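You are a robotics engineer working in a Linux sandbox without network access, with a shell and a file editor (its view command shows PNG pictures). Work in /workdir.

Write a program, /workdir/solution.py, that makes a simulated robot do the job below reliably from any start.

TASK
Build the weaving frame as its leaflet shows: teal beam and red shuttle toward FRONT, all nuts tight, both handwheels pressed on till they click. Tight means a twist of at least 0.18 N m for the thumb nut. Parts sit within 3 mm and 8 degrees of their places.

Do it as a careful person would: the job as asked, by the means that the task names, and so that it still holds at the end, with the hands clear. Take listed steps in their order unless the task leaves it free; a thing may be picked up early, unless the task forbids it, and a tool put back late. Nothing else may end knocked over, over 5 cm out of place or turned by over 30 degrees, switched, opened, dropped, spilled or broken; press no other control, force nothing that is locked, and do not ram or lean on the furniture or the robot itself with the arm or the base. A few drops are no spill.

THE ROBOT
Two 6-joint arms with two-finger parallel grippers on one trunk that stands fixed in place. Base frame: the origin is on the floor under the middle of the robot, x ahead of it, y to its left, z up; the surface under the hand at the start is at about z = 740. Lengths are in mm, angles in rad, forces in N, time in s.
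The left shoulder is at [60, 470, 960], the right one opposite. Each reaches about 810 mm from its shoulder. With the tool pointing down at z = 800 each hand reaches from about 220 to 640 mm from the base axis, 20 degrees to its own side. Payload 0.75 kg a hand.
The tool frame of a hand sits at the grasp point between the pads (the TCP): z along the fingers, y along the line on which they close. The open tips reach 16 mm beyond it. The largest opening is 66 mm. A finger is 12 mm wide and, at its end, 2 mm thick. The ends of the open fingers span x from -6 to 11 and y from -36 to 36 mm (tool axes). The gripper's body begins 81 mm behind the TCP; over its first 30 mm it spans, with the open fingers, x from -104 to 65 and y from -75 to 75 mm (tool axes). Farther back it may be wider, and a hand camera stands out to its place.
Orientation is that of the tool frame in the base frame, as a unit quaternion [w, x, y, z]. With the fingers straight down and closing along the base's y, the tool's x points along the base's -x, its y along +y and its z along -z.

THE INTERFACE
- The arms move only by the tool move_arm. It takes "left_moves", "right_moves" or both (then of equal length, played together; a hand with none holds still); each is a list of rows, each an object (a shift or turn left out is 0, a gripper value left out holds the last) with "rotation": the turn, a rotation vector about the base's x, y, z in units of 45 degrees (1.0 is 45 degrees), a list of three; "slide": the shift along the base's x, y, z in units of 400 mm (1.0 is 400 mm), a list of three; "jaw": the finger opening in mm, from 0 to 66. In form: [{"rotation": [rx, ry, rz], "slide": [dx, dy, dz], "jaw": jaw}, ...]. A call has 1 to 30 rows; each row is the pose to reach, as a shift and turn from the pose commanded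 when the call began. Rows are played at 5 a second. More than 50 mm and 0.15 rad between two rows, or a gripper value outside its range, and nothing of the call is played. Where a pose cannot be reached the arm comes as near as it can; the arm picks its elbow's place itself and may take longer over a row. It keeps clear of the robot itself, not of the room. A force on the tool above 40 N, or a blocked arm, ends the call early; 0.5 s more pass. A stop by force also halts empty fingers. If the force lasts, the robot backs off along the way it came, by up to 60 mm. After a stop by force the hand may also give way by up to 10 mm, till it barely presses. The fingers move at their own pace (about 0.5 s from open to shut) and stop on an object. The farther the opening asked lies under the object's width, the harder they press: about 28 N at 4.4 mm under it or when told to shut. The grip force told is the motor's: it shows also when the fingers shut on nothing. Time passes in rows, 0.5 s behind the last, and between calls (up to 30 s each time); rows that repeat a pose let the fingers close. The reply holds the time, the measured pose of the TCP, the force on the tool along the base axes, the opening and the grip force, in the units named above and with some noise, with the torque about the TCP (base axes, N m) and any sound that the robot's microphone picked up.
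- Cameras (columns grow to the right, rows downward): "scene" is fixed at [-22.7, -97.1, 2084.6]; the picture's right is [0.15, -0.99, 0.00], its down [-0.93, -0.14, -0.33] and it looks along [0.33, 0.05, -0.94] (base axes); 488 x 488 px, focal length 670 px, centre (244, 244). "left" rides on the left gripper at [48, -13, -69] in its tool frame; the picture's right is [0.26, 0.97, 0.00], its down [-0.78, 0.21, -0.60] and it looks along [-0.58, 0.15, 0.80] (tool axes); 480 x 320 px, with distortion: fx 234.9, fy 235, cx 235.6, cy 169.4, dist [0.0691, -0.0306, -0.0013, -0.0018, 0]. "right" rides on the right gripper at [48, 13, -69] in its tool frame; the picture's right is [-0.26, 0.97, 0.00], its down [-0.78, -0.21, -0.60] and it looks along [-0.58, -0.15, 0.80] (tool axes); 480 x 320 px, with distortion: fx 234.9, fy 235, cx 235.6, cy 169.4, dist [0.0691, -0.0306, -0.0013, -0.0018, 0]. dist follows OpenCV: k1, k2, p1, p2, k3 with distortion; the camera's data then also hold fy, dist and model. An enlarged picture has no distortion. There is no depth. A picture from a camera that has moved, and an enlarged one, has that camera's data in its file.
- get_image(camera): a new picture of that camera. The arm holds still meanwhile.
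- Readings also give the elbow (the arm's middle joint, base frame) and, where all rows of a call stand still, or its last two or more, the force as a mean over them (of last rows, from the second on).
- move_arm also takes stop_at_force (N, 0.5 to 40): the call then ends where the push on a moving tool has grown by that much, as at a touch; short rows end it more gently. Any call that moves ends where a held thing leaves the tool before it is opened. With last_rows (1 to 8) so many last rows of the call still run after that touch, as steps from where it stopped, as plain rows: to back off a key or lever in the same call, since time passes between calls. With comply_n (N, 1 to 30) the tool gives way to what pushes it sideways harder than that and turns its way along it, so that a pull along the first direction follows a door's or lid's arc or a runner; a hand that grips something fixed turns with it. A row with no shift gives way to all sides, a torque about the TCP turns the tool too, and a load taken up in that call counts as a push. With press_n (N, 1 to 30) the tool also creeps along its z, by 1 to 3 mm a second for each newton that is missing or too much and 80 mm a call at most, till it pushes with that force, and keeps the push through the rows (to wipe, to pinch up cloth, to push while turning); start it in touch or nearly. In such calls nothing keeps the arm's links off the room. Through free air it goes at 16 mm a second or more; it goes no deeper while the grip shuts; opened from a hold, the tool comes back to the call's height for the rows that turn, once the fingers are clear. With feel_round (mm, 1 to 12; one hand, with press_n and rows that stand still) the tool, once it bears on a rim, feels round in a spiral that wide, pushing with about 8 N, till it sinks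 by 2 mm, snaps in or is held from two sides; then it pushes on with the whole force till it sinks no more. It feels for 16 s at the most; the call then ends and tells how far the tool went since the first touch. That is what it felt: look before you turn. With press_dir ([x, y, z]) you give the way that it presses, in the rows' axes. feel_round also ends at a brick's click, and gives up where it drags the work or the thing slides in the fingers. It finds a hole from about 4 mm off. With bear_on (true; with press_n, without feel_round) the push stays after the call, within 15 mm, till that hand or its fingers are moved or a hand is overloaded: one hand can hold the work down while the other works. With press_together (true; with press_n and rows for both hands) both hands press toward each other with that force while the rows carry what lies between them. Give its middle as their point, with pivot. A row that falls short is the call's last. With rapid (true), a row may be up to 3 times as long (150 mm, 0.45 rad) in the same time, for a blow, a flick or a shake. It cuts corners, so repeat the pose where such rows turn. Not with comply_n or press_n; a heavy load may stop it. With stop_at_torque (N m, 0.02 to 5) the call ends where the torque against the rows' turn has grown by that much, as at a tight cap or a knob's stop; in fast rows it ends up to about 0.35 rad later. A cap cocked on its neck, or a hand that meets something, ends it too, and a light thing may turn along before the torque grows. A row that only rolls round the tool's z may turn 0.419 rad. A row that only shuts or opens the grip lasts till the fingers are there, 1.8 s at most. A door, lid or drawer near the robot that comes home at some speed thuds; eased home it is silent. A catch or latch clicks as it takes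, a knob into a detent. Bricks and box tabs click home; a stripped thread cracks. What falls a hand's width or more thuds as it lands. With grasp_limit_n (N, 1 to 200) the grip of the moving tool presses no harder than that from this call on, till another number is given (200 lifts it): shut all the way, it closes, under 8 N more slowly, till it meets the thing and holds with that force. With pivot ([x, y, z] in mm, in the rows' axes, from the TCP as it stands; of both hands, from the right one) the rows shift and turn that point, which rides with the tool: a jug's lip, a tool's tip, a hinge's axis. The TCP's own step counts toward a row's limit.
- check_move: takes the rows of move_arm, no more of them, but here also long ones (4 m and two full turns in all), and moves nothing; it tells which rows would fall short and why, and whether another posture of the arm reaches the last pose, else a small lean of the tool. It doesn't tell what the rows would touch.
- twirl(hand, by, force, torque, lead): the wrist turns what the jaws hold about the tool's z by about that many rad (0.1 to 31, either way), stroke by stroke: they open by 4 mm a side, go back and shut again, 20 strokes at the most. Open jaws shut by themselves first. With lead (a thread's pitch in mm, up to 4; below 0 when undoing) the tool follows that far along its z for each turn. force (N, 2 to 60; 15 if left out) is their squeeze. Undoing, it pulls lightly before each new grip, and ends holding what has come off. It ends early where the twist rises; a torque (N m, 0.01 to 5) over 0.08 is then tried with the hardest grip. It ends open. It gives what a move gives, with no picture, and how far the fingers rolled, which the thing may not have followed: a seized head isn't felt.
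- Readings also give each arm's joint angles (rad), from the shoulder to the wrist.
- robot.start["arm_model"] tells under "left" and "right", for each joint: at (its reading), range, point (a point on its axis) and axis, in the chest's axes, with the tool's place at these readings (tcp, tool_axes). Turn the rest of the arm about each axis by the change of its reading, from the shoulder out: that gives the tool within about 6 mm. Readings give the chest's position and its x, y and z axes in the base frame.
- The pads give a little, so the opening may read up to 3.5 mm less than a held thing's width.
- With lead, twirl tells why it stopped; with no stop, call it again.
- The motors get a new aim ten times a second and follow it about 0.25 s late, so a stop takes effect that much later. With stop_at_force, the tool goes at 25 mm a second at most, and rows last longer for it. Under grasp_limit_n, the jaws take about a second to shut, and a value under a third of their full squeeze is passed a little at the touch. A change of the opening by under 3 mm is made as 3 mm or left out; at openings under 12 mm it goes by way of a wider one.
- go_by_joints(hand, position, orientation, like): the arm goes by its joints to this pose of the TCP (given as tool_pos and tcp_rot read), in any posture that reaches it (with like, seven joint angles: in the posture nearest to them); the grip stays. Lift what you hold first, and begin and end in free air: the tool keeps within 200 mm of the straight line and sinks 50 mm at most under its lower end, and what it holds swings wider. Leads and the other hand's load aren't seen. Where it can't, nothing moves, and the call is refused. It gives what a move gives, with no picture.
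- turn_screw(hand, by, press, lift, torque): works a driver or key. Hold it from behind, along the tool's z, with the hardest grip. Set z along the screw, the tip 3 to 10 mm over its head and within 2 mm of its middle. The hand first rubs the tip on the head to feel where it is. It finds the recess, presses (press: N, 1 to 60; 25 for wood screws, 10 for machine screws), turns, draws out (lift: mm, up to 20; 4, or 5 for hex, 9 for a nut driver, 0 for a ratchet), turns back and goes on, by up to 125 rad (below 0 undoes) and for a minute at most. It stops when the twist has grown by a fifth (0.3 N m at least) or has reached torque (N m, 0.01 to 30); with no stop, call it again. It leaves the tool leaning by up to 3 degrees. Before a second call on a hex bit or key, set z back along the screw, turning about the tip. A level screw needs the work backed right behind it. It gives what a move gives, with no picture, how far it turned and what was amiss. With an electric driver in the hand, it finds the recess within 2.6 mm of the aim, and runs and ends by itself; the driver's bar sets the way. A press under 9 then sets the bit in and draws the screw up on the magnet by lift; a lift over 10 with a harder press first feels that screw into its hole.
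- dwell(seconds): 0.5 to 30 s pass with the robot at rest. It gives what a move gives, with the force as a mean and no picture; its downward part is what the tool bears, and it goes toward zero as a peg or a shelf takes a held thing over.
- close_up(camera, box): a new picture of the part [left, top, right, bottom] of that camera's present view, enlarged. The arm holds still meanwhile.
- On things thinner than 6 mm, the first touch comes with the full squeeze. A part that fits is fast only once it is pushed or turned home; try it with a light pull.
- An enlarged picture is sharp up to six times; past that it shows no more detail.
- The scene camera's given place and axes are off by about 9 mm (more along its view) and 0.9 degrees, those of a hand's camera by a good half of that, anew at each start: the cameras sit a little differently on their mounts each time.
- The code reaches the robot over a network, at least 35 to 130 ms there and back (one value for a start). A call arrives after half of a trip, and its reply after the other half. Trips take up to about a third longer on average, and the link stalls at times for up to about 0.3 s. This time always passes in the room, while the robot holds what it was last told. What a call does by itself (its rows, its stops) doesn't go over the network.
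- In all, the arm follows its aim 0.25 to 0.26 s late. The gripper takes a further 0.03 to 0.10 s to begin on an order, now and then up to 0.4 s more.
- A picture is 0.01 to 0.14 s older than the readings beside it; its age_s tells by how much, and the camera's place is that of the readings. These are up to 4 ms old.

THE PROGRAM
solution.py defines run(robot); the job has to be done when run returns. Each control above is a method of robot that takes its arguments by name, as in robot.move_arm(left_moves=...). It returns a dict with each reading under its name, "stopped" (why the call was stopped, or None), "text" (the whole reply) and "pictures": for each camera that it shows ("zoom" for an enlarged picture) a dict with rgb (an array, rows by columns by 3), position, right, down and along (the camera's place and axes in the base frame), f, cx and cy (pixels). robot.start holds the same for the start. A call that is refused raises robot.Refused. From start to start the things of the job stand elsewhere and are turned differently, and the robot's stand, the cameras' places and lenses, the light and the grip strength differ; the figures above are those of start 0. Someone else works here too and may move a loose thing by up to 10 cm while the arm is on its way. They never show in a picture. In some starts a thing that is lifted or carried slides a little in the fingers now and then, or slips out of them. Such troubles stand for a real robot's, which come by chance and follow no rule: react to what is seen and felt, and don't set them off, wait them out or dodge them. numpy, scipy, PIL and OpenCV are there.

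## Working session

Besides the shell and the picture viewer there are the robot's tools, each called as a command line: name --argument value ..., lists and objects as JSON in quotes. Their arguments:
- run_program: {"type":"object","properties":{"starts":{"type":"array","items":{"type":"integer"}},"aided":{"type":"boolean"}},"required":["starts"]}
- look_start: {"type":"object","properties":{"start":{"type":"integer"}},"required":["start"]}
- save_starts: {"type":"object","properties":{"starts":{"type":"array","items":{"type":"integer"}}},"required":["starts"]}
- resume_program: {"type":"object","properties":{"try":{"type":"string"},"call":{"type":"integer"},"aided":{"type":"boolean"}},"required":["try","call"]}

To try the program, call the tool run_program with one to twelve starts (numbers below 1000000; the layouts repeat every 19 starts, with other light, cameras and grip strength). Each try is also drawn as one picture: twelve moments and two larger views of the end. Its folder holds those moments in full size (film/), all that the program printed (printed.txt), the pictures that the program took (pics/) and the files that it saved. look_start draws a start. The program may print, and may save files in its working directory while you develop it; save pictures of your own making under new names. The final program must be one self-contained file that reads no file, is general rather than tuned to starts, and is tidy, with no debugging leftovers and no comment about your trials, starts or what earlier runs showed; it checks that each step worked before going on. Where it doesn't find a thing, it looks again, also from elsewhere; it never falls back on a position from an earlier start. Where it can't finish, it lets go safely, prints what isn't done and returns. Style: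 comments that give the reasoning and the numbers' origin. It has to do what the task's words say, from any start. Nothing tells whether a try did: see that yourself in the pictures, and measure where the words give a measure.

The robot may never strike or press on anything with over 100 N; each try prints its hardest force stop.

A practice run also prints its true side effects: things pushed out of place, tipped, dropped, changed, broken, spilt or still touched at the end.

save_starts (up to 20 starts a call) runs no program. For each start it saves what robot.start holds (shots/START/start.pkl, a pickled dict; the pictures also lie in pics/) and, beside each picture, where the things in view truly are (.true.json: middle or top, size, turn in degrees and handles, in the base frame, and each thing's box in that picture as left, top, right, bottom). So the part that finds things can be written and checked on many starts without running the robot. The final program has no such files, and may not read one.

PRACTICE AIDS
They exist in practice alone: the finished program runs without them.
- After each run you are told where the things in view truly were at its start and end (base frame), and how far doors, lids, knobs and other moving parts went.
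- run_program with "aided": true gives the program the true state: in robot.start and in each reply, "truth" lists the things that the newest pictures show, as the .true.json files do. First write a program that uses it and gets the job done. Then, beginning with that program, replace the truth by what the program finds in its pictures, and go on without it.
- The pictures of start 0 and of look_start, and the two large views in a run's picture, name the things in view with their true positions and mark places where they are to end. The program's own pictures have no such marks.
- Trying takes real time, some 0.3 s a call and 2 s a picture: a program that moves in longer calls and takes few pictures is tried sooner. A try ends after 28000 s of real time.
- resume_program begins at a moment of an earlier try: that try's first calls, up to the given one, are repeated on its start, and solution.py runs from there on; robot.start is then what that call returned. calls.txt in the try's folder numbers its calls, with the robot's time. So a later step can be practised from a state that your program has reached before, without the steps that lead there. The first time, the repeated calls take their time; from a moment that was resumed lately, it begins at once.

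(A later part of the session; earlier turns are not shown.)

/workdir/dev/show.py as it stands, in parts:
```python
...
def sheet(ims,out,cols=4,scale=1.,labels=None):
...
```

```bash
cd /workdir; cat src/a_geometry.py src/b_solids.py dev/pshapes.py; cat dev/cam.py dev/show.py
```

```text
import itertools

import cv2
import numpy as np
from scipy.spatial.transform import Rotation

# ======================================================================================
# Poses. Lengths are in mm; angles are in rad unless a name or comment says degrees.
# ======================================================================================

DEG = np.pi / 180
EX, EY, EZ = np.eye(3)


def turn(vector):
    """Rotation matrix of a rotation vector."""
    return cv2.Rodrigues(np.array(vector, float))[0]


def turn_of(matrix):
    """Rotation vector of a rotation matrix."""
    return Rotation.from_matrix(matrix[:3, :3]).as_rotvec()


def pose(position=(0, 0, 0), rotation=None):
    T = np.eye(4)
    T[:3, 3] = position
    if rotation is not None:
        T[:3, :3] = rotation
    return T


def shift(x=0.0, y=0.0, z=0.0):
    return pose((x, y, z))


def spin(axis, angle):
    return pose(rotation=turn(np.asarray(axis) * angle))


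def flat(x, y, z, yaw):
    return shift(x, y, z) @ spin(EZ, yaw)


def inverse(T):
    return pose(-T[:3, :3].T @ T[:3, 3], T[:3, :3].T)


def carry(T, points):
    return np.asarray(points, float) @ T[:3, :3].T + T[:3, 3]


def yaw_of(T):
    return np.arctan2(T[1, 0] - T[0, 1], T[0, 0] + T[1, 1])


def wrap(angle):
    return (angle + np.pi) % (2 * np.pi) - np.pi


def unit(v):
    return v / np.maximum(np.linalg.norm(v, axis=-1, keepdims=True), 1e-12)


def nudge(T, step):
    """T shifted by step[:3] and turned about its own origin by step[3:] (outer axes)."""
    return pose(T[:3, 3] + step[:3], turn(step[3:]) @ T[:3, :3])


def gap(T_from, T_to):
    """The step that nudges one pose onto the other."""
    return np.r_[T_to[:3, 3] - T_from[:3, 3], turn_of(T_to[:3, :3] @ T_from[:3, :3].T)]


def size_of(step):
    """A step's length in mm and its turn in degrees."""
    return np.linalg.norm(step[:3]), np.linalg.norm(step[3:]) / DEG


# ======================================================================================
# Shapes. Every thing is a set of convex solids, which serve to predict the edges in a
# picture, to tell what hides what, and to keep the hands clear.
# ======================================================================================

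# Colours of upward faces, read from pictures whose colour cast was taken out on the mat.
COLOURS = {
    "mat": (92, 117, 148), "wood": (235, 190, 125), "board": (220, 158, 92),
    "walnut": (160, 105, 72), "brass": (200, 150, 45), "teal": (60, 165, 155),
    "cream": (245, 228, 198), "red": (185, 50, 55), "black": (58, 55, 55),
    "hole": (50, 32, 18), "steel": (205, 200, 195), "label": (75, 145, 135),
    "mirror": (150, 120, 95), "table": (235, 198, 140), "finger": (45, 42, 40),
}
MATERIALS = list(COLOURS)
PALETTE = np.array(list(COLOURS.values()), float)


class Solid:
    """A convex solid lofted through rings that have the same number of corners."""

    def __init__(self, rings, material):
        rings = np.array(rings, float)
        count, n = rings.shape[:2]
        self.material = MATERIALS.index(material)
        self.corners = rings.reshape(-1, 3)
        faces = [list(range(n)), [(count - 1) * n + i for i in range(n)]]
        for r, i in itertools.product(range(count - 1), range(n)):
            j = (i + 1) % n
            faces.append([r * n + i, r * n + j, (r + 1) * n + j, (r + 1) * n + i])
        middle = self.corners.mean(0)
        normals, shared = [], {}
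        for k, face in enumerate(faces):
            p = self.corners[face] - self.corners[face].mean(0)
            normal = unit(np.cross(p, np.roll(p, -1, 0)).sum(0))
            normals.append(normal * np.sign(normal @ (self.corners[face].mean(0) - middle)))
            for a, b in zip(face, face[1:] + face[:1]):
                shared.setdefault((min(a, b), max(a, b)), []).append(k)
        self.normals = np.array(normals)
        self.offsets = (self.corners @ self.normals.T).max(0)
        self.ends = self.corners[np.array(list(shared))]
        self.sides = self.normals[np.array(list(shared.values()))]


def box(x, y, z, material):
    """A box between the limits given for each axis."""
    ring = [(x[0], y[0]), (x[1], y[0]), (x[1], y[1]), (x[0], y[1])]
    return Solid([[(a, b, c) for a, b in ring] for c in z], material)


def lathe(axis, profile, material, at=(0, 0, 0), n=24):
    """A round solid along a local axis; the profile lists (place on the axis, radius)."""
    angles = (np.arange(n) + 0.5) * 2 * np.pi / n
    # The corners stand out as far as the facets fall short of the circle.
    circle = np.stack([np.cos(angles), np.sin(angles)], 1) * 2 / (1 + np.cos(np.pi / n))
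    rings = [np.roll(np.c_[np.full(n, s), circle * r], axis, 1) + at for s, r in profile]
    return Solid(rings, material)


def both(half):
    return (-half, half)


class Shape:
    def __init__(self, solids):
        self.solids = solids
        self.ends = np.concatenate([s.ends for s in solids])
        self.sides = np.concatenate([s.sides for s in solids])
        self.owner = np.concatenate([np.full(len(s.ends), k) for k, s in enumerate(solids)])
        # Facets that meet at under 35 degrees stand for a round surface: no crease shows.
        self.round = (self.sides[:, 0] * self.sides[:, 1]).sum(1) > np.cos(35 * DEG)
        self.corners = np.concatenate([s.corners for s in solids])
        self.low, self.high = self.corners.min(0), self.corners.max(0)
        self.middle = (self.low + self.high) / 2
        self.radius = np.linalg.norm(self.corners - self.middle, axis=1).max()
        self.centres = np.array([s.corners.mean(0) for s in solids])
        self.radii = np.array([np.linalg.norm(s.corners - c, axis=1).max()
                               for s, c in zip(solids, self.centres)])


class Thing:
    """A shape with a pose: in the room, or in the tool frame of the arm that holds it."""

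    def __init__(self, name, shape, T=None, holder=None):
        self.name, self.shape, self.T, self.holder = name, shape, T, holder

    @property
    def world(self):
        return self.T if self.holder is None else self.holder.tool @ self.T

    @property
    def middle(self):
        return carry(self.world, self.shape.middle)

# parametric shapes for measuring
D0=dict(mat_x=170,mat_y=360,
 b_x=115,b_y=86,b_z=12,b_r=1.5,stud_x=95,stud_y=70,stud_r=3,stud_top=82,thr=70,lab_x0=-109,lab_x1=-95,lab_y=25,strip=50,
 s_x=110,s_y=10,s_z=45,s_hole=95,s_hr=3.7,h_w=4.5,h_z=17,k_x=31,k_w=3.5,k_z=33,m_x=62,m_w=6.5,m_z=27,
 c_x0=-13,c_x1=43,c_y=10,c_z=12,c_hr=3.7,t_x0=27,t_x1=39,t_y=9,t_z=-6,
 n_r=13,n_z=17,n_c=1,n_rt=12,
 be_r=13.5,be_fr=13,be_y=50,be_fy=59,be_sr=6,be_l=81,be_m=-94,
 w_r=19.5,w_y=8,w_c=1.5,w_br=6,w_hr=7.5,
 he_x=4,he_y=80,he_z=78,he_ty=59,he_tz=-6,he_wy=60,he_w0=10,he_w1=64,
 st_x=3,st_y=80,st_z=24,st_ty=59,st_tz=-8,sh_x=5.5,sh_y=52,sh_z0=-3,sh_z1=19,
 r_y=70,r_w=8,r_z=28,r_x0=-95,r_x1=168,
 cr_x=27,cr_y=15,cr_z=14,cr_ix=20.5,cr_iy=9,
 ra_y0=280,ra_y1=286,ra_z=8,rb_y0=328,rb_y1=343,rb_z=8,ra_x0=-66,ra_x1=156,
 f_x0=-2,f_x1=8.5,f_t=1.5,f_a=-27.5,f_b=23,f_y0=0,f_y1=24,f_y2=24)
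def build(D):
    g=type('G',(),D)
    S={}
    S['mat']=[box(both(g.mat_x),both(g.mat_y),(-9,0),'mat')]
    r=g.b_r
    rect=lambda i,z:[(a*(g.b_x-i),b*(g.b_y-i),z) for a,b in((-1,-1),(1,-1),(1,1),(-1,1))]
    S['base']=[Solid([rect(.8*r,0),rect(.27*r,.3*r),rect(0,r),rect(0,g.b_z-r),rect(.27*r,g.b_z-.27*r-.2*r),rect(.8*r,g.b_z)],'board'),box((g.lab_x0,g.lab_x1),both(g.lab_y),(g.b_z,g.b_z+.1),'label')]
    for a in(-1,1):
        for b in(-1,1):
            at=(a*g.stud_x,b*g.stud_y,0)
            S['base']+=[lathe(2,[(g.b_z,g.stud_r),(g.thr,g.stud_r)],'mirror',at,12),lathe(2,[(g.thr,g.stud_r),(g.stud_top-.8,g.stud_r),(g.stud_top,g.stud_r-.8)],'steel',at,12)]
    y=both(g.s_y); s=[box(both(g.s_x),y,(0,g.h_z),'wood')]
    for a in(-1,1):
        o=lambda p,q:tuple(sorted((a*p,a*q)))
        s+=[box(o(g.h_w,g.k_x-g.k_w),y,(g.h_z,g.s_z),'wood'),box(o(g.k_x-g.k_w,g.k_x+g.k_w),y,(g.h_z,g.k_z),'wood'),box(o(g.k_x+g.k_w,g.m_x-g.m_w),y,(g.h_z,g.s_z),'wood'),box(o(g.m_x-g.m_w,g.m_x+g.m_w),y,(g.h_z,g.m_z),'wood'),box(o(g.m_x+g.m_w,g.s_x),y,(g.h_z,g.s_z),'wood'),lathe(2,[(-.03,g.s_hr),(g.s_z+.03,g.s_hr)],'hole',(a*g.s_hole,0,0),12)]
    S['side']=s
    S['cap']=[box((g.c_x0,g.c_x1),both(g.c_y),(0,g.c_z),'walnut'),box((g.t_x0,g.t_x1),both(g.t_y),(g.t_z,0),'walnut'),lathe(2,[(-.03,g.c_hr),(g.c_z+.03,g.c_hr)],'hole',n=12)]
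    S['nut']=[lathe(2,[(0,g.n_r),(g.n_z-g.n_c,g.n_r),(g.n_z,g.n_rt)],'brass')]
    for m in('teal','cream'):
        S[m]=[lathe(1,[(-g.be_y,g.be_r),(g.be_y,g.be_r)],m),lathe(1,[(-g.be_fy,g.be_fr),(g.be_fy,g.be_fr)],'wood'),lathe(1,[(g.be_m,g.be_sr),(g.be_l,g.be_sr)],'wood')]
    S['wheel']=[lathe(1,[(-g.w_y,g.w_r-g.w_c),(g.w_c-g.w_y,g.w_r),(g.w_y-g.w_c,g.w_r),(g.w_y,g.w_r-g.w_c)],'black',n=32),lathe(1,[(0,g.w_br),(g.w_y+.03,g.w_br)],'hole'),lathe(1,[(-g.w_y-.1,g.w_hr),(0,g.w_hr)],'brass')]
    x=both(g.he_x)
    S['heddle']=[box(x,both(g.he_y),(0,g.he_z),'wood'),box(x,both(g.he_ty),(g.he_tz,0),'wood')]
    x=both(g.st_x)
    S['stick']=[box(x,both(g.st_y),(0,g.st_z),'walnut'),box(x,both(g.st_ty),(g.st_tz,0),'walnut')]
    S['shuttle']=[box(x,both(g.st_y),(0,g.st_z),'wood'),box(x,both(g.st_ty),(g.st_tz,0),'wood'),box(both(g.sh_x),both(g.sh_y),(g.sh_z0,g.sh_z1),'red')]
    S['rack']=[box((g.r_x0,g.r_x1),(b*g.r_y-g.r_w,b*g.r_y+g.r_w),(0,g.r_z),'wood') for b in(-1,1)]
    z=(0,g.cr_z)
    S['cradle']=[box(both(g.cr_x),(g.cr_iy,g.cr_y),z,'wood'),box(both(g.cr_x),(-g.cr_y,-g.cr_iy),z,'wood'),box((g.cr_ix,g.cr_x),both(g.cr_iy),z,'wood'),box((-g.cr_x,-g.cr_ix),both(g.cr_iy),z,'wood')]
    S['rails']=[box((g.ra_x0,g.ra_x1),(g.ra_y0,g.ra_y1),(0,g.ra_z),'wood'),box((g.ra_x0,g.ra_x1),(g.rb_y0,g.rb_y1),(0,g.rb_z),'wood')]
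    return {k:Shape(v) for k,v in S.items()}
import numpy as np, cv2
from scipy.spatial.transform import Rotation as Rot
def campose(p):
    R=np.array([p['right'],p['down'],p['along']],float).T
    u,s,vt=np.linalg.svd(R); T=np.eye(4); T[:3,:3]=u@vt; T[:3,3]=p['position']; return T
def proj(p,T,X):
    c=(np.asarray(X,float)-T[:3,3])@T[:3,:3]
    return np.stack([c[...,0]/c[...,2]*p['f']+p['cx']-.5,c[...,1]/c[...,2]*p['f']+p['cy']-.5],-1)
def ortho(p,T,x0,x1,y0,y1,z,s):
    xs=np.arange(x1,x0,-1/s); ys=np.arange(y1,y0,-1/s)
    X=np.stack(np.broadcast_arrays(xs[:,None],ys[None,:],z),-1)
    uv=proj(p,T,X).astype(np.float32)
    return cv2.remap(p['rgb'],uv[...,0],uv[...,1],cv2.INTER_CUBIC)
import pickle,sys,numpy as np,cv2
def sheet(ims,out,cols=4,scale=1.,labels=None):
    ims=[cv2.resize(i,None,fx=scale,fy=scale,interpolation=cv2.INTER_CUBIC if scale>1 else cv2.INTER_AREA) if scale!=1 else i.copy() for i in ims]
    h=max(i.shape[0] for i in ims); w=max(i.shape[1] for i in ims)
    cols=min(cols,len(ims))
    W=np.zeros((h*((len(ims)+cols-1)//cols),w*cols,3),np.uint8)
    for j,i in enumerate(ims):
        if labels is not None: cv2.putText(i,str(labels[j]),(2,14),0,0.5,(0,0,0),3); cv2.putText(i,str(labels[j]),(2,14),0,0.5,(255,255,0),1)
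        W[(j//cols)*h:(j//cols)*h+i.shape[0],(j%cols)*w:(j%cols)*w+i.shape[1]]=i
    cv2.imwrite(out,W[...,::-1])
```

```bash
cd /workdir; cat dev/grid0.py; ls shots/0 shots/0/pics; cat shots/0/pics/*scene*.true.json | head -150
```

```text
import numpy as np, cv2
from scipy.spatial.transform import Rotation as Rot
from cam import *
def rv(v): return Rot.from_rotvec(np.asarray(v,float)).as_matrix()
def bluemask(rgb):
    f=cv2.GaussianBlur(rgb.astype(np.float32),(0,0),0.8)+4
    return (f[...,2]>1.15*f[...,0])&(f[...,2]>1.04*f[...,1])&(f[...,2]>35)
def ridges(p):
    rgb=p['rgb']; m=cv2.erode(bluemask(rgb).astype(np.uint8),np.ones((7,7)))>0
    g=np.log(rgb[...,:2].astype(np.float32).sum(2)+10)
    s=cv2.GaussianBlur(g,(0,0),1.0)
    xx=cv2.Sobel(s,-1,2,0,ksize=3)/4; yy=cv2.Sobel(s,-1,0,2,ksize=3)/4; xy=cv2.Sobel(s,-1,1,1,ksize=3)/4
    lam=-(xx+yy)/2+np.sqrt(((xx-yy)/2)**2+xy**2)
    B=lambda a:cv2.GaussianBlur(a*m,(0,0),2.5)
    # structure tensor of the hessian
    a=B(xx*xx+xy*xy); b=B(xy*(xx+yy)); c=B(yy*yy+xy*xy)
    ang=.5*np.arctan2(2*b,a-c); coh=np.sqrt((a-c)**2+4*b*b)/(a+c+1e-12)
    return m,lam,ang,coh,-(xx+yy)
def coarse(p,T,z0,gx,gy):
    m,lam,ang,coh,lap=ridges(p)
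    sel=m&(lam>np.percentile(lam[m],70))
    v,u=np.nonzero(sel)
    ray=np.stack([(u+.5-p['cx'])/p['f'],(v+.5-p['cy'])/p['f'],np.ones(len(u))],1)
    t=np.stack([-np.sin(ang[sel]),np.cos(ang[sel]),0*u],1)
    n=np.cross(ray,t); n/=np.linalg.norm(n,axis=1)[:,None]
    w0=coh[sel]**3*np.minimum(lam[sel],np.percentile(lam[sel],90))
    R=T[:3,:3].copy()
    for sig in (.2,.15,.1,.07,.05,.04,.03,.03):
        N=n@R.T; k=(np.abs(N[:,1])<np.abs(N[:,0])).astype(int)
        d=np.eye(3)[k]; r=(N*d).sum(1); J=np.cross(N,d); w=w0/(1+(r/sig)**2)**2
        R=rv(-np.linalg.solve((J*w[:,None]).T@J,J.T@(w*r)))@R
    W=ray@R.T; ok=W[:,2]<-.3; xy=W[ok,:2]/-W[ok,2:]; k=k[ok]; wl=(lam[sel]*coh[sel])[ok]
    h0=T[2,3]-z0; hs=h0+np.arange(-25,25,.25)
    Z=[np.exp(2j*np.pi*hs[:,None]*xy[k!=a,a]/10)@wl[k!=a] for a in (0,1)]
    i=np.argmax(abs(Z[0])+abs(Z[1])); h=hs[i]; out=np.eye(4); out[:3,:3]=R; out[2,3]=z0+h; q=[]
    for a,g in ((0,gx),(1,gy)):
        ph=np.angle(Z[a][i])/2/np.pi*10; c=h*xy[k!=a,a]-ph; ww=wl[k!=a]
        near=np.abs(c-np.round(c/10)*10)<2.5; idx=np.round(c/10).astype(int)%5
        sc=np.array([ (ww[near&(idx==j)]**2).sum()/(1+(near&(idx==j)).sum()) for j in range(5)]); j=np.argmax(sc)
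        pos=g-(ph+10*j); out[a,3]=pos+np.round((T[a,3]-pos)/50)*50; q+= [abs(Z[a][i])/ww.sum(),np.sort(sc)[-1]/np.sort(sc)[-2]]
    return out,q
def refine(p,T,z0,gx,gy,its=(3,2,1.5,1.5)):
    m,lam,ang,coh,lap=ridges(p); mf=m.astype(np.float32)
    g=cv2.GaussianBlur(np.log(p['rgb'][...,:2].astype(np.float32).sum(2)+10),(0,0),.6)
    I,Jj=np.meshgrid(np.arange(0,33),np.arange(0,71),indexing='ij'); I=I.ravel(); Jj=Jj.ravel()
    X=np.concatenate([np.stack([gx-10*I,gy-10*Jj-5,0*I+z0],1)[Jj<70],np.stack([gx-10*I-5,gy-10*Jj,0*I+z0],1)[I<32]])
    D=np.concatenate([np.tile([1.,0,0],((Jj<70).sum(),1)),np.tile([0,1.,0],((I<32).sum(),1))]); A=D[:,[1,0,2]]
    major=np.concatenate([(I%5==0)[Jj<70],(Jj%5==0)[I<32]])
    T=T.copy(); H,W=m.shape
    for rng in its:
        c=(X-T[:3,3])@T[:3,:3]; uv=proj(p,T,X); ok=(c[:,2]>20)&(uv[:,0]>3)&(uv[:,0]<W-4)&(uv[:,1]>3)&(uv[:,1]<H-4)
        ok[ok]=m[uv[ok,1].astype(int),uv[ok,0].astype(int)]
        x,d,a=X[ok],D[ok],A[ok]; uv=uv[ok]
        ta=proj(p,T,x+a*.5)-proj(p,T,x-a*.5); nn=np.stack([-ta[:,1],ta[:,0]],1); nn/=np.linalg.norm(nn,axis=1)[:,None]
        sc=((proj(p,T,x+d*.5)-proj(p,T,x-d*.5))*nn).sum(1)
        off=np.arange(-14,15)*.5
        S=(uv[:,None,None]+nn[:,None,None]*off[None,:,None,None]+ta[:,None,None]*np.linspace(-4,4,9)[None,None,:,None]).astype(np.float32)
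        S=S.reshape(len(x),-1,2); pr=cv2.remap(g,S[...,0],S[...,1],cv2.INTER_LINEAR).reshape(len(x),len(off),-1).mean(2)
        rid=pr[:,4:-4]-.5*(pr[:,:-8]+pr[:,8:]); o=off[4:-4]
        lim=np.minimum(rng*np.abs(sc),4.5)
        j=np.argmax(np.where(np.abs(o)[None]<=np.maximum(lim,1)[:,None],rid,-1)[:,1:-1],1)+1; r_=np.arange(len(x))
        y0,y1,y2=rid[r_,j-1],rid[r_,j],rid[r_,j+1]; good=(y1>=y0)&(y1>=y2)&(y1>.008)&(np.abs(sc)>.5)
        e=o[j]+.25*(y0-y2)/np.minimum(y0-2*y1+y2,-1e-9)
        c=(x-T[:3,3])@T[:3,:3]
        gc=np.stack([nn[:,0]/c[:,2],nn[:,1]/c[:,2],-(nn[:,0]*c[:,0]+nn[:,1]*c[:,1])/c[:,2]**2],1)*p['f']
        gw=gc@T[:3,:3].T; Jm=-np.concatenate([gw,np.cross(x-T[:3,3],gw)],1)
        dx=np.zeros(6)
        for it in range(5):
            r=e-Jm@dx; w=good*np.minimum(y1,.06)/(1+(r/(.25*rng))**2)**2
            dx=np.linalg.solve((Jm*w[:,None]).T@Jm+1e-6*np.eye(6),Jm.T@(w*e))
        T[:3,3]+=dx[:3]; T[:3,:3]=rv(dx[3:])@T[:3,:3]
    r=e-Jm@dx
    return T,dict(n=len(x),good=int(good.sum()),inl=int((good&(abs(r)<.5)).sum()),med=np.median(abs(r[good])),x=x[good],d=d[good],res=(r/sc)[good],y1=y1[good],major=major[ok][good])
def coarse(p,T,z0,gx,gy):
    m,lam,ang,coh,lap=ridges(p)
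    sel=m&(lam>np.percentile(lam[m],75))
    v,u=np.nonzero(sel)
    ray=np.stack([(u+.5-p['cx'])/p['f'],(v+.5-p['cy'])/p['f'],np.ones(len(u))],1)
    n=np.cross(ray,np.stack([-np.sin(ang[sel]),np.cos(ang[sel]),0*u],1))@T[:3,:3].T
    fam=(np.abs(n[:,1])<np.abs(n[:,0])).astype(int)   # axis along which the line runs
    w=np.minimum(lam[sel],np.percentile(lam[sel],92)); W=ray@T[:3,:3].T
    dirs=[];q=[]
    for k in (0,1):
        r=W[(fam==k)&(W[:,2]<-.4)]; ww=w[(fam==k)&(W[:,2]<-.4)]; a,b,c=r[:,k],r[:,1-k],-r[:,2]
        best=np.zeros(2)
        for span,step,binw in ((.14,.01,.006),(.012,.002,.003)):
            g=np.arange(-span,span+1e-9,step); S=np.zeros((len(g),len(g)))
            for i,s in enumerate(best[0]+g):
                th=np.arctan2((b-s*a)[None],c[None]-(best[1]+g)[:,None]*a[None])
                nb=int(3.2/binw); idx=((th+1.6)/binw).astype(int)+nb*np.arange(len(g))[:,None]
                h=np.bincount(idx.ravel(),np.tile(ww,len(g)),nb*len(g)).reshape(len(g),nb).astype(np.float32)
                h=cv2.GaussianBlur(h,(3,1),0)-cv2.blur(h,(int(.06/binw)|1,1)); S[i]=(h*h).sum(1)
            i,j=np.unravel_index(S.argmax(),S.shape); best=best+[g[i],g[j]]
            if span>.1: q.append(S.max()/np.median(S))
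        d=np.zeros(3); d[k]=1; d[1-k]=best[0]; d[2]=-best[1]; dirs.append(d/np.linalg.norm(d))
    q.append(np.degrees(dirs[0]@dirs[1]))
    U,_,Vt=np.linalg.svd(np.array([dirs[0],dirs[1],np.cross(*dirs)])); R=U@Vt@T[:3,:3]
    W=ray@R.T; ok=W[:,2]<-.4; xy=W[ok,:2]/-W[ok,2:]; k=fam[ok]; wl=lam[sel][ok]
    h0=T[2,3]-z0; hs=h0+np.arange(-25,25,.25)
    Z=[np.exp(2j*np.pi*hs[:,None]*xy[k!=a,a]/10)@wl[k!=a] for a in (0,1)]
    i=np.argmax(abs(Z[0])+abs(Z[1])); h=hs[i]; out=np.eye(4); out[:3,:3]=R; out[2,3]=z0+h
    for a,g in ((0,gx),(1,gy)):
        ph=np.angle(Z[a][i])/2/np.pi*10; c=h*xy[k!=a,a]-ph; ww=wl[k!=a]
        near=np.abs(c-np.round(c/10)*10)<2.5; idx=np.round(c/10).astype(int)%5
        sc=np.array([ (ww[near&(idx==j)]**2).sum()/(1+(near&(idx==j)).sum()) for j in range(5)]); j=np.argmax(sc)
        pos=g-(ph+10*j); out[a,3]=pos+np.round((T[a,3]-pos)/50)*50; q+= [abs(Z[a][i])/ww.sum(),np.sort(sc)[-1]/np.sort(sc)[-2]]
    return out,q
shots/0:
pics
start.pkl

shots/0/pics:
000_left.json
000_left.png
000_left.true.json
000_right.json
000_right.png
000_right.true.json
000_scene.json
000_scene.png
000_scene.true.json
{"time_s": 0.0, "things": [{"name": "frame base", "centre": [515.0, -30.0, 790.0], "size": [172.0, 230.0, 82.0], "yaw": -90.0, "tilt": 0, "foot_top_z": [749.0, 831.0], "box": [197, 149, 293, 268]}, {"name": "frame side", "centre": [520.0, 125.0, 771.0], "size": [20.0, 220.0, 45.0], "yaw": -91.0, "tilt": 0, "foot_top_z": [749.0, 794.0], "box": [158, 144, 189, 248]}, {"name": "frame side", "centre": [520.0, 187.0, 771.0], "size": [20.0, 220.0, 45.0], "yaw": -89.0, "tilt": 0, "foot_top_z": [749.0, 794.0], "box": [129, 141, 160, 244]}, {"name": "teal cloth beam", "centre": [507.0, -282.0, 771.0], "size": [27.0, 27.0, 175.0], "yaw": 0.0, "tilt": 90, "foot_top_z":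 [757.0, 785.0], "box": [383, 224, 408, 237]}, {"name": "cream warp beam", "centre": [573.0, -282.0, 771.0], "size": [27.0, 27.0, 175.0], "yaw": 0.0, "tilt": 90, "foot_top_z": [757.0, 785.0], "box": [360, 191, 410, 209]}, {"name": "bearing cap", "centre": [462.0, 250.0, 760.0], "size": [20.0, 56.0, 18.0], "yaw": 6.0, "tilt": 0, "foot_top_z": [751.0, 769.0], "box": [97, 209, 125, 221]}, {"name": "bearing cap", "centre": [563.0, 339.0, 754.0], "size": [20.0, 56.0, 18.0], "yaw": 9.0, "tilt": 23, "foot_top_z": [734.0, 773.0], "box": [68, 159, 91, 173]}, {"name": "bearing cap", "centre": [549.0, 87.0, 756.0], "size": [20.0, 56.0, 18.0], "yaw": -85.0, "tilt": 9, "foot_top_z": [743.0, 770.0], "box": [189, 175, 201, 200]}, {"name": "bearing cap", "centre": [611.0, 277.0, 760.0], "size": [20.0, 56.0, 18.0], "yaw": 0.0, "tilt": 0, "foot_top_z": [751.0, 769.0], "box": [100, 143, 121, 153]}, {"name": "heddle", "centre": [628.0, -275.0, 796.0], "size": [160.0, 8.0, 84.0], "yaw": -90.0, "tilt": 0, "foot_top_z": [754.0, 838.0], "box": [354, 157, 412, 184]}, {"name": "shed stick", "centre": [452.0, -275.0, 773.0], "size": [160.0, 6.0, 32.0], "yaw": -90.0, "tilt": 0, "foot_top_z": [757.0, 789.0], "box": [321, 243, 343, 254]}, {"name": "red stick shuttle", "centre": [405.0, -275.0, 773.0], "size": [160.0, 11.0, 32.0], "yaw": -90.0, "tilt": 0, "foot_top_z": [757.0, 789.0], "box": [318, 265, 385, 282]}, {"name": "handwheel", "centre": [346.0, -180.0, 772.0], "size": [39.0, 39.0, 16.0], "yaw": -161.0, "tilt": 90, "foot_top_z": [753.0, 792.0], "box": [303, 285, 313, 306]}, {"name": "handwheel", "centre": [346.0, -250.0, 772.0], "size": [39.0, 39.0, 16.0], "yaw": -161.0, "tilt": 90, "foot_top_z": [753.0, 792.0], "box": [337, 290, 348, 311]}, {"name": "thumb nut", "centre": [355.0, 240.0, 757.0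], "size": [26.0, 26.0, 17.0], "yaw": -90.0, "tilt": 0, "foot_top_z": [749.0, 766.0], "box": [98, 256, 112, 270]}, {"name": "thumb nut", "centre": [355.0, 178.0, 757.0], "size": [26.0, 26.0, 17.0], "yaw": -90.0, "tilt": 0, "foot_top_z": [749.0, 766.0], "box": [128, 261, 141, 274]}]}
```

```bash
cd /workdir; python -c "
import pickle,sys,cv2,numpy as np
sys.path.insert(0,'dev')
from show import sheet
d=pickle.load(open('dev/geo0.pkl','rb'))
P=d['pics']
for i,p in enumerate(P):
    if p['box'] is None or list(p['box'])==[0,0,480,320]: print(i,p['cam'],p['box'],p['rgb'].shape,p['tag'],np.round(p['position']),round(p['f'],1))
idx=[0,3,6,9,12,21,24,41,46,63,66,69]
sheet([P[i]['rgb'] for i in idx],'pics/a.png',4,1,idx)
"; ls pics runs start0/pics
```

```text
0 left [0, 0, 480, 320] (320, 480, 3) nuts [334. 214. 950.] 240.9
3 left [0, 0, 480, 320] (320, 480, 3) sides [388. 154. 931.] 240.9
6 left [0, 0, 480, 320] (320, 480, 3) sides [471. 144. 928.] 240.9
9 left [0, 0, 480, 320] (320, 480, 3) caps [503. 219. 918.] 240.9
12 left [0, 0, 480, 320] (320, 480, 3) cap [444. 281. 904.] 240.9
15 left [0, 0, 480, 320] (320, 480, 3) sides90 [467. 249. 936.] 240.9
18 left [0, 0, 480, 320] (320, 480, 3) sides90 [469. 193. 932.] 240.9
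21 left [0, 0, 480, 320] (320, 480, 3) base [370.  91. 950.] 240.9
24 left [0, 0, 480, 320] (320, 480, 3) base [354.   6. 971.] 240.9
27 left [0, 0, 480, 320] (320, 480, 3) finger [354.   5. 971.] 240.9
29 left [0, 0, 480, 320] (320, 480, 3) finger [354.   5. 971.] 240.9
31 left [0, 0, 480, 320] (320, 480, 3) finger [354.   4. 971.] 240.9
33 left [0, 0, 480, 320] (320, 480, 3) finger [354.   5. 970.] 240.9
35 left [0, 0, 480, 320] (320, 480, 3) finger [354.   4. 970.] 240.9
37 left [0, 0, 480, 320] (320, 480, 3) finger [354.   5. 970.] 240.9
39 left [0, 0, 480, 320] (320, 480, 3) finger [354.   4. 970.] 240.9
41 left [0, 0, 480, 320] (320, 480, 3) high [ 305.  129. 1026.] 240.9
42 left [0, 0, 480, 320] (320, 480, 3) high [ 343.  102. 1029.] 240.9
43 left [0, 0, 480, 320] (320, 480, 3) high [442. 276. 973.] 240.9
44 left [0, 0, 480, 320] (320, 480, 3) high [395. 251. 973.] 240.9
45 left [0, 0, 480, 320] (320, 480, 3) high [237. 288. 951.] 240.9
46 right [0, 0, 480, 320] (320, 480, 3) base [350. -24. 962.] 240.9
49 right [0, 0, 480, 320] (320, 480, 3) finger [350. -24. 962.] 240.9
51 right [0, 0, 480, 320] (320, 480, 3) finger [351. -24. 961.] 240.9
53 right [0, 0, 480, 320] (320, 480, 3) finger [351. -24. 961.] 240.9
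55 right [0, 0, 480, 320] (320, 480, 3) finger [351. -23. 961.] 240.9
57 right [0, 0, 480, 320] (320, 480, 3) finger [351. -23. 961.] 240.9
59 right [0, 0, 480, 320] (320, 480, 3) finger [351. -23. 961.] 240.9
61 right [0, 0, 480, 320] (320, 480, 3) finger [351. -23. 961.] 240.9
63 right [0, 0, 480, 320] (320, 480, 3) wheels [ 302. -198.  926.] 240.9
66 right [0, 0, 480, 320] (320, 480, 3) wheels [ 336. -262.  928.] 240.9
69 right [0, 0, 480, 320] (320, 480, 3) wheels [ 334. -344.  904.] 240.9
72 right [0, 0, 480, 320] (320, 480, 3) wheels [ 297. -267.  952.] 240.9
75 right [0, 0, 480, 320] (320, 480, 3) wheels [ 360. -104.  911.] 240.9
78 right [0, 0, 480, 320] (320, 480, 3) rack [ 353. -257.  946.] 240.9
81 right [0, 0, 480, 320] (320, 480, 3) rack [ 427. -263.  952.] 240.9
84 right [0, 0, 480, 320] (320, 480, 3) rack [ 523. -259.  958.] 240.9
87 right [0, 0, 480, 320] (320, 480, 3) rack [ 445. -353.  947.] 240.9
90 right [0, 0, 480, 320] (320, 480, 3) rack [ 533. -373.  963.] 240.9
93 right [0, 0, 480, 320] (320, 480, 3) rack [ 408. -188.  945.] 240.9
96 right [0, 0, 480, 320] (320, 480, 3) rack [ 460. -177.  946.] 240.9
99 right [0, 0, 480, 320] (320, 480, 3) rack [ 523. -179.  965.] 240.9
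102 right [0, 0, 480, 320] (320, 480, 3) high [ 313. -138. 1026.] 240.9
103 right [0, 0, 480, 320] (320, 480, 3) high [ 228. -290.  957.] 240.9
pics:
a.png
b.png
ov0.png
ov1.png

runs:
002_start0
003_start0
004_start0
005_start0
006_start0
007_start0
008_start0
009_start0

start0/pics:
000_left.json
000_left.png
000_right.json
000_right.png
000_scene.json
000_scene.png
```

View /workdir/pics/a.png

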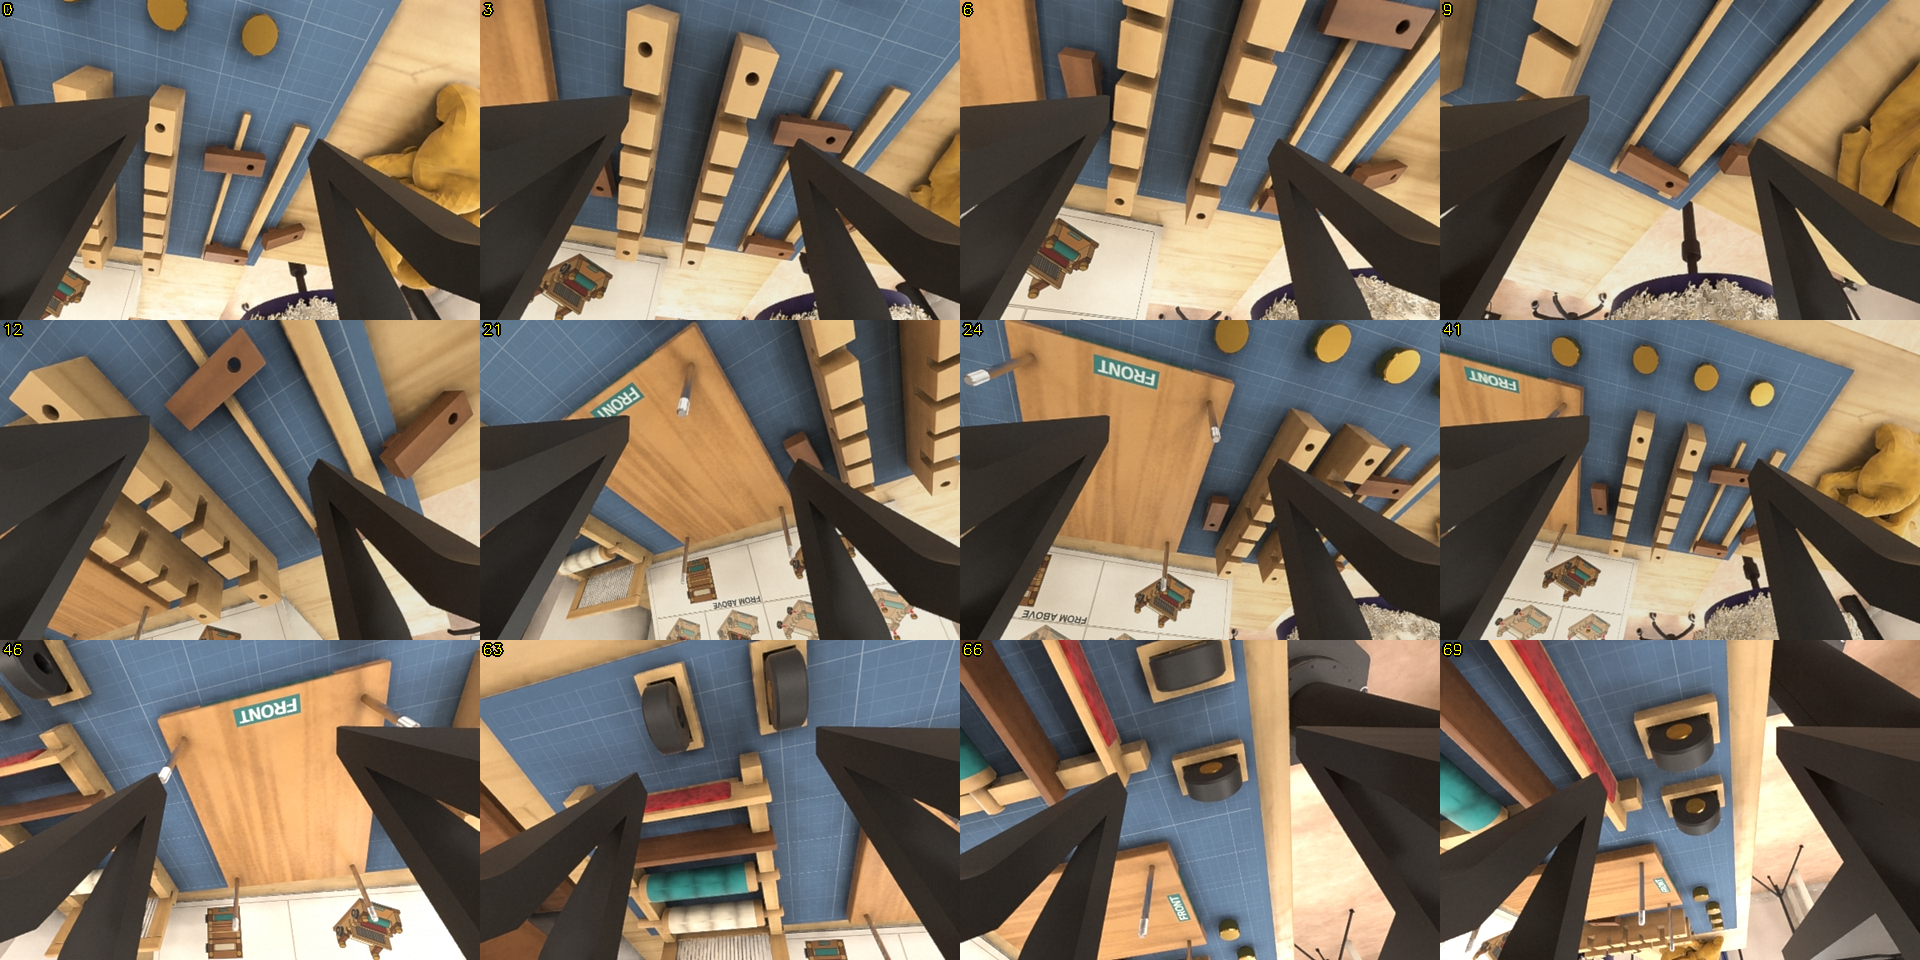

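View /workdir/start0/pics/000_scene.png

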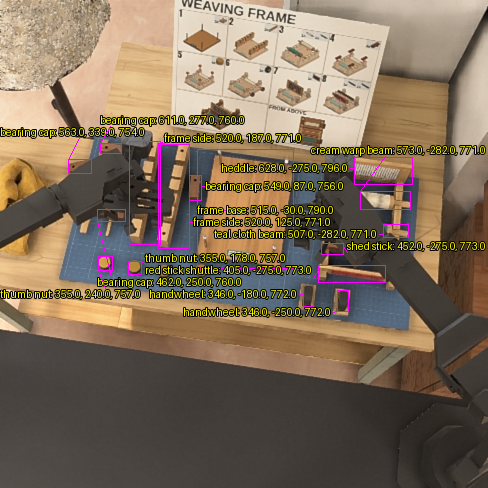

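```bash
cd /workdir; python -c "
import pickle,sys,cv2,numpy as np,json
sys.path.insert(0,'dev')
from show import sheet
ims=[];lab=[]
for s in range(19):
    d=pickle.load(open(f'shots/{s}/start.pkl','rb'))
    ims.append(d['pictures']['left']['rgb']); lab.append(s)
    T={}
    for c in ('scene','left','right'):
        for t in json.load(open(f'shots/{s}/pics/000_{c}.true.json'))['things']: T[(t['name'],tuple(t['centre']))]=t
    b=[t for t in T.values() if t['name']=='frame base'][0]; h=[t for t in T.values() if t['name']=='heddle'][0]
    dx,dy=h['centre'][0]-628,h['centre'][1]+275
    print(s,'d',dx,dy,'base',b['centre'][0]-dx,b['centre'][1]-dy,b['yaw'],'sides',[(t['centre'][0]-dx,t['centre'][1]-dy,t['yaw']) for t in T.values() if t['name']=='frame side'])
d=pickle.load(open('dev/geo0.pkl','rb'))['pics']
ims.append(d[35]['rgb']);lab.append('w20')
sheet(ims,'pics/a.png',5,.8,lab)
"
```

```text
0 d 0.0 0.0 base 515.0 -30.0 -90.0 sides [(520.0, 125.0, -91.0), (520.0, 187.0, -89.0)]
1 d 0.0 -50.0 base 534.0 -52.0 5.0 sides [(520.0, 125.0, -91.0), (520.0, 187.0, -89.0)]
2 d -50.0 0.0 base 515.0 -30.0 -90.0 sides [(520.0, 125.0, -91.0), (520.0, 187.0, -89.0)]
3 d 0.0 0.0 base 515.0 -30.0 -90.0 sides [(520.0, 125.0, -91.0), (520.0, 187.0, -89.0)]
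4 d -100.0 -50.0 base 515.0 -30.0 -90.0 sides [(600.0, 227.0, -87.0), (520.0, 187.0, -89.0)]
5 d 0.0 50.0 base 515.0 -30.0 -90.0 sides [(520.0, 125.0, -91.0), (520.0, 187.0, -89.0)]
6 d 0.0 -50.0 base 515.0 -30.0 -90.0 sides [(505.0, 93.0, -85.0), (520.0, 187.0, -89.0)]
7 d -50.0 50.0 base 503.0 -48.0 92.0 sides [(520.0, 125.0, -91.0), (503.0, 170.0, 93.0)]
8 d -100.0 50.0 base 515.0 -30.0 -90.0 sides [(520.0, 125.0, -91.0), (520.0, 187.0, -89.0)]
9 d -55.0 58.0 base 555.0 -27.0 180.0 sides [(525.0, 127.0, -92.0), (526.0, 189.0, -90.0)]
10 d -50.0 -50.0 base 515.0 -30.0 -90.0 sides [(504.0, 118.0, 97.0), (520.0, 187.0, -89.0)]
11 d 0.0 0.0 base 515.0 -30.0 -90.0 sides [(520.0, 125.0, -91.0), (520.0, 187.0, -89.0)]
12 d -50.0 50.0 base 515.0 -30.0 -90.0 sides [(520.0, 125.0, -91.0), (520.0, 187.0, -89.0)]
13 d 0.0 -100.0 base 515.0 -30.0 -90.0 sides [(498.0, 112.0, -96.0), (520.0, 187.0, -89.0)]
14 d -50.0 50.0 base 515.0 -30.0 -90.0 sides [(520.0, 125.0, -91.0), (520.0, 187.0, -89.0)]
15 d 0.0 100.0 base 515.0 -30.0 -90.0 sides [(520.0, 125.0, -91.0), (520.0, 187.0, -89.0)]
16 d -50.0 50.0 base 515.0 -30.0 -90.0 sides [(520.0, 125.0, -91.0), (520.0, 187.0, -89.0)]
17 d -100.0 -50.0 base 515.0 -30.0 -90.0 sides [(520.0, 125.0, -91.0), (520.0, 187.0, -89.0)]
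18 d -100.0 -100.0 base 515.0 -30.0 -90.0 sides [(520.0, 125.0, -91.0), (520.0, 187.0, -89.0)]
```

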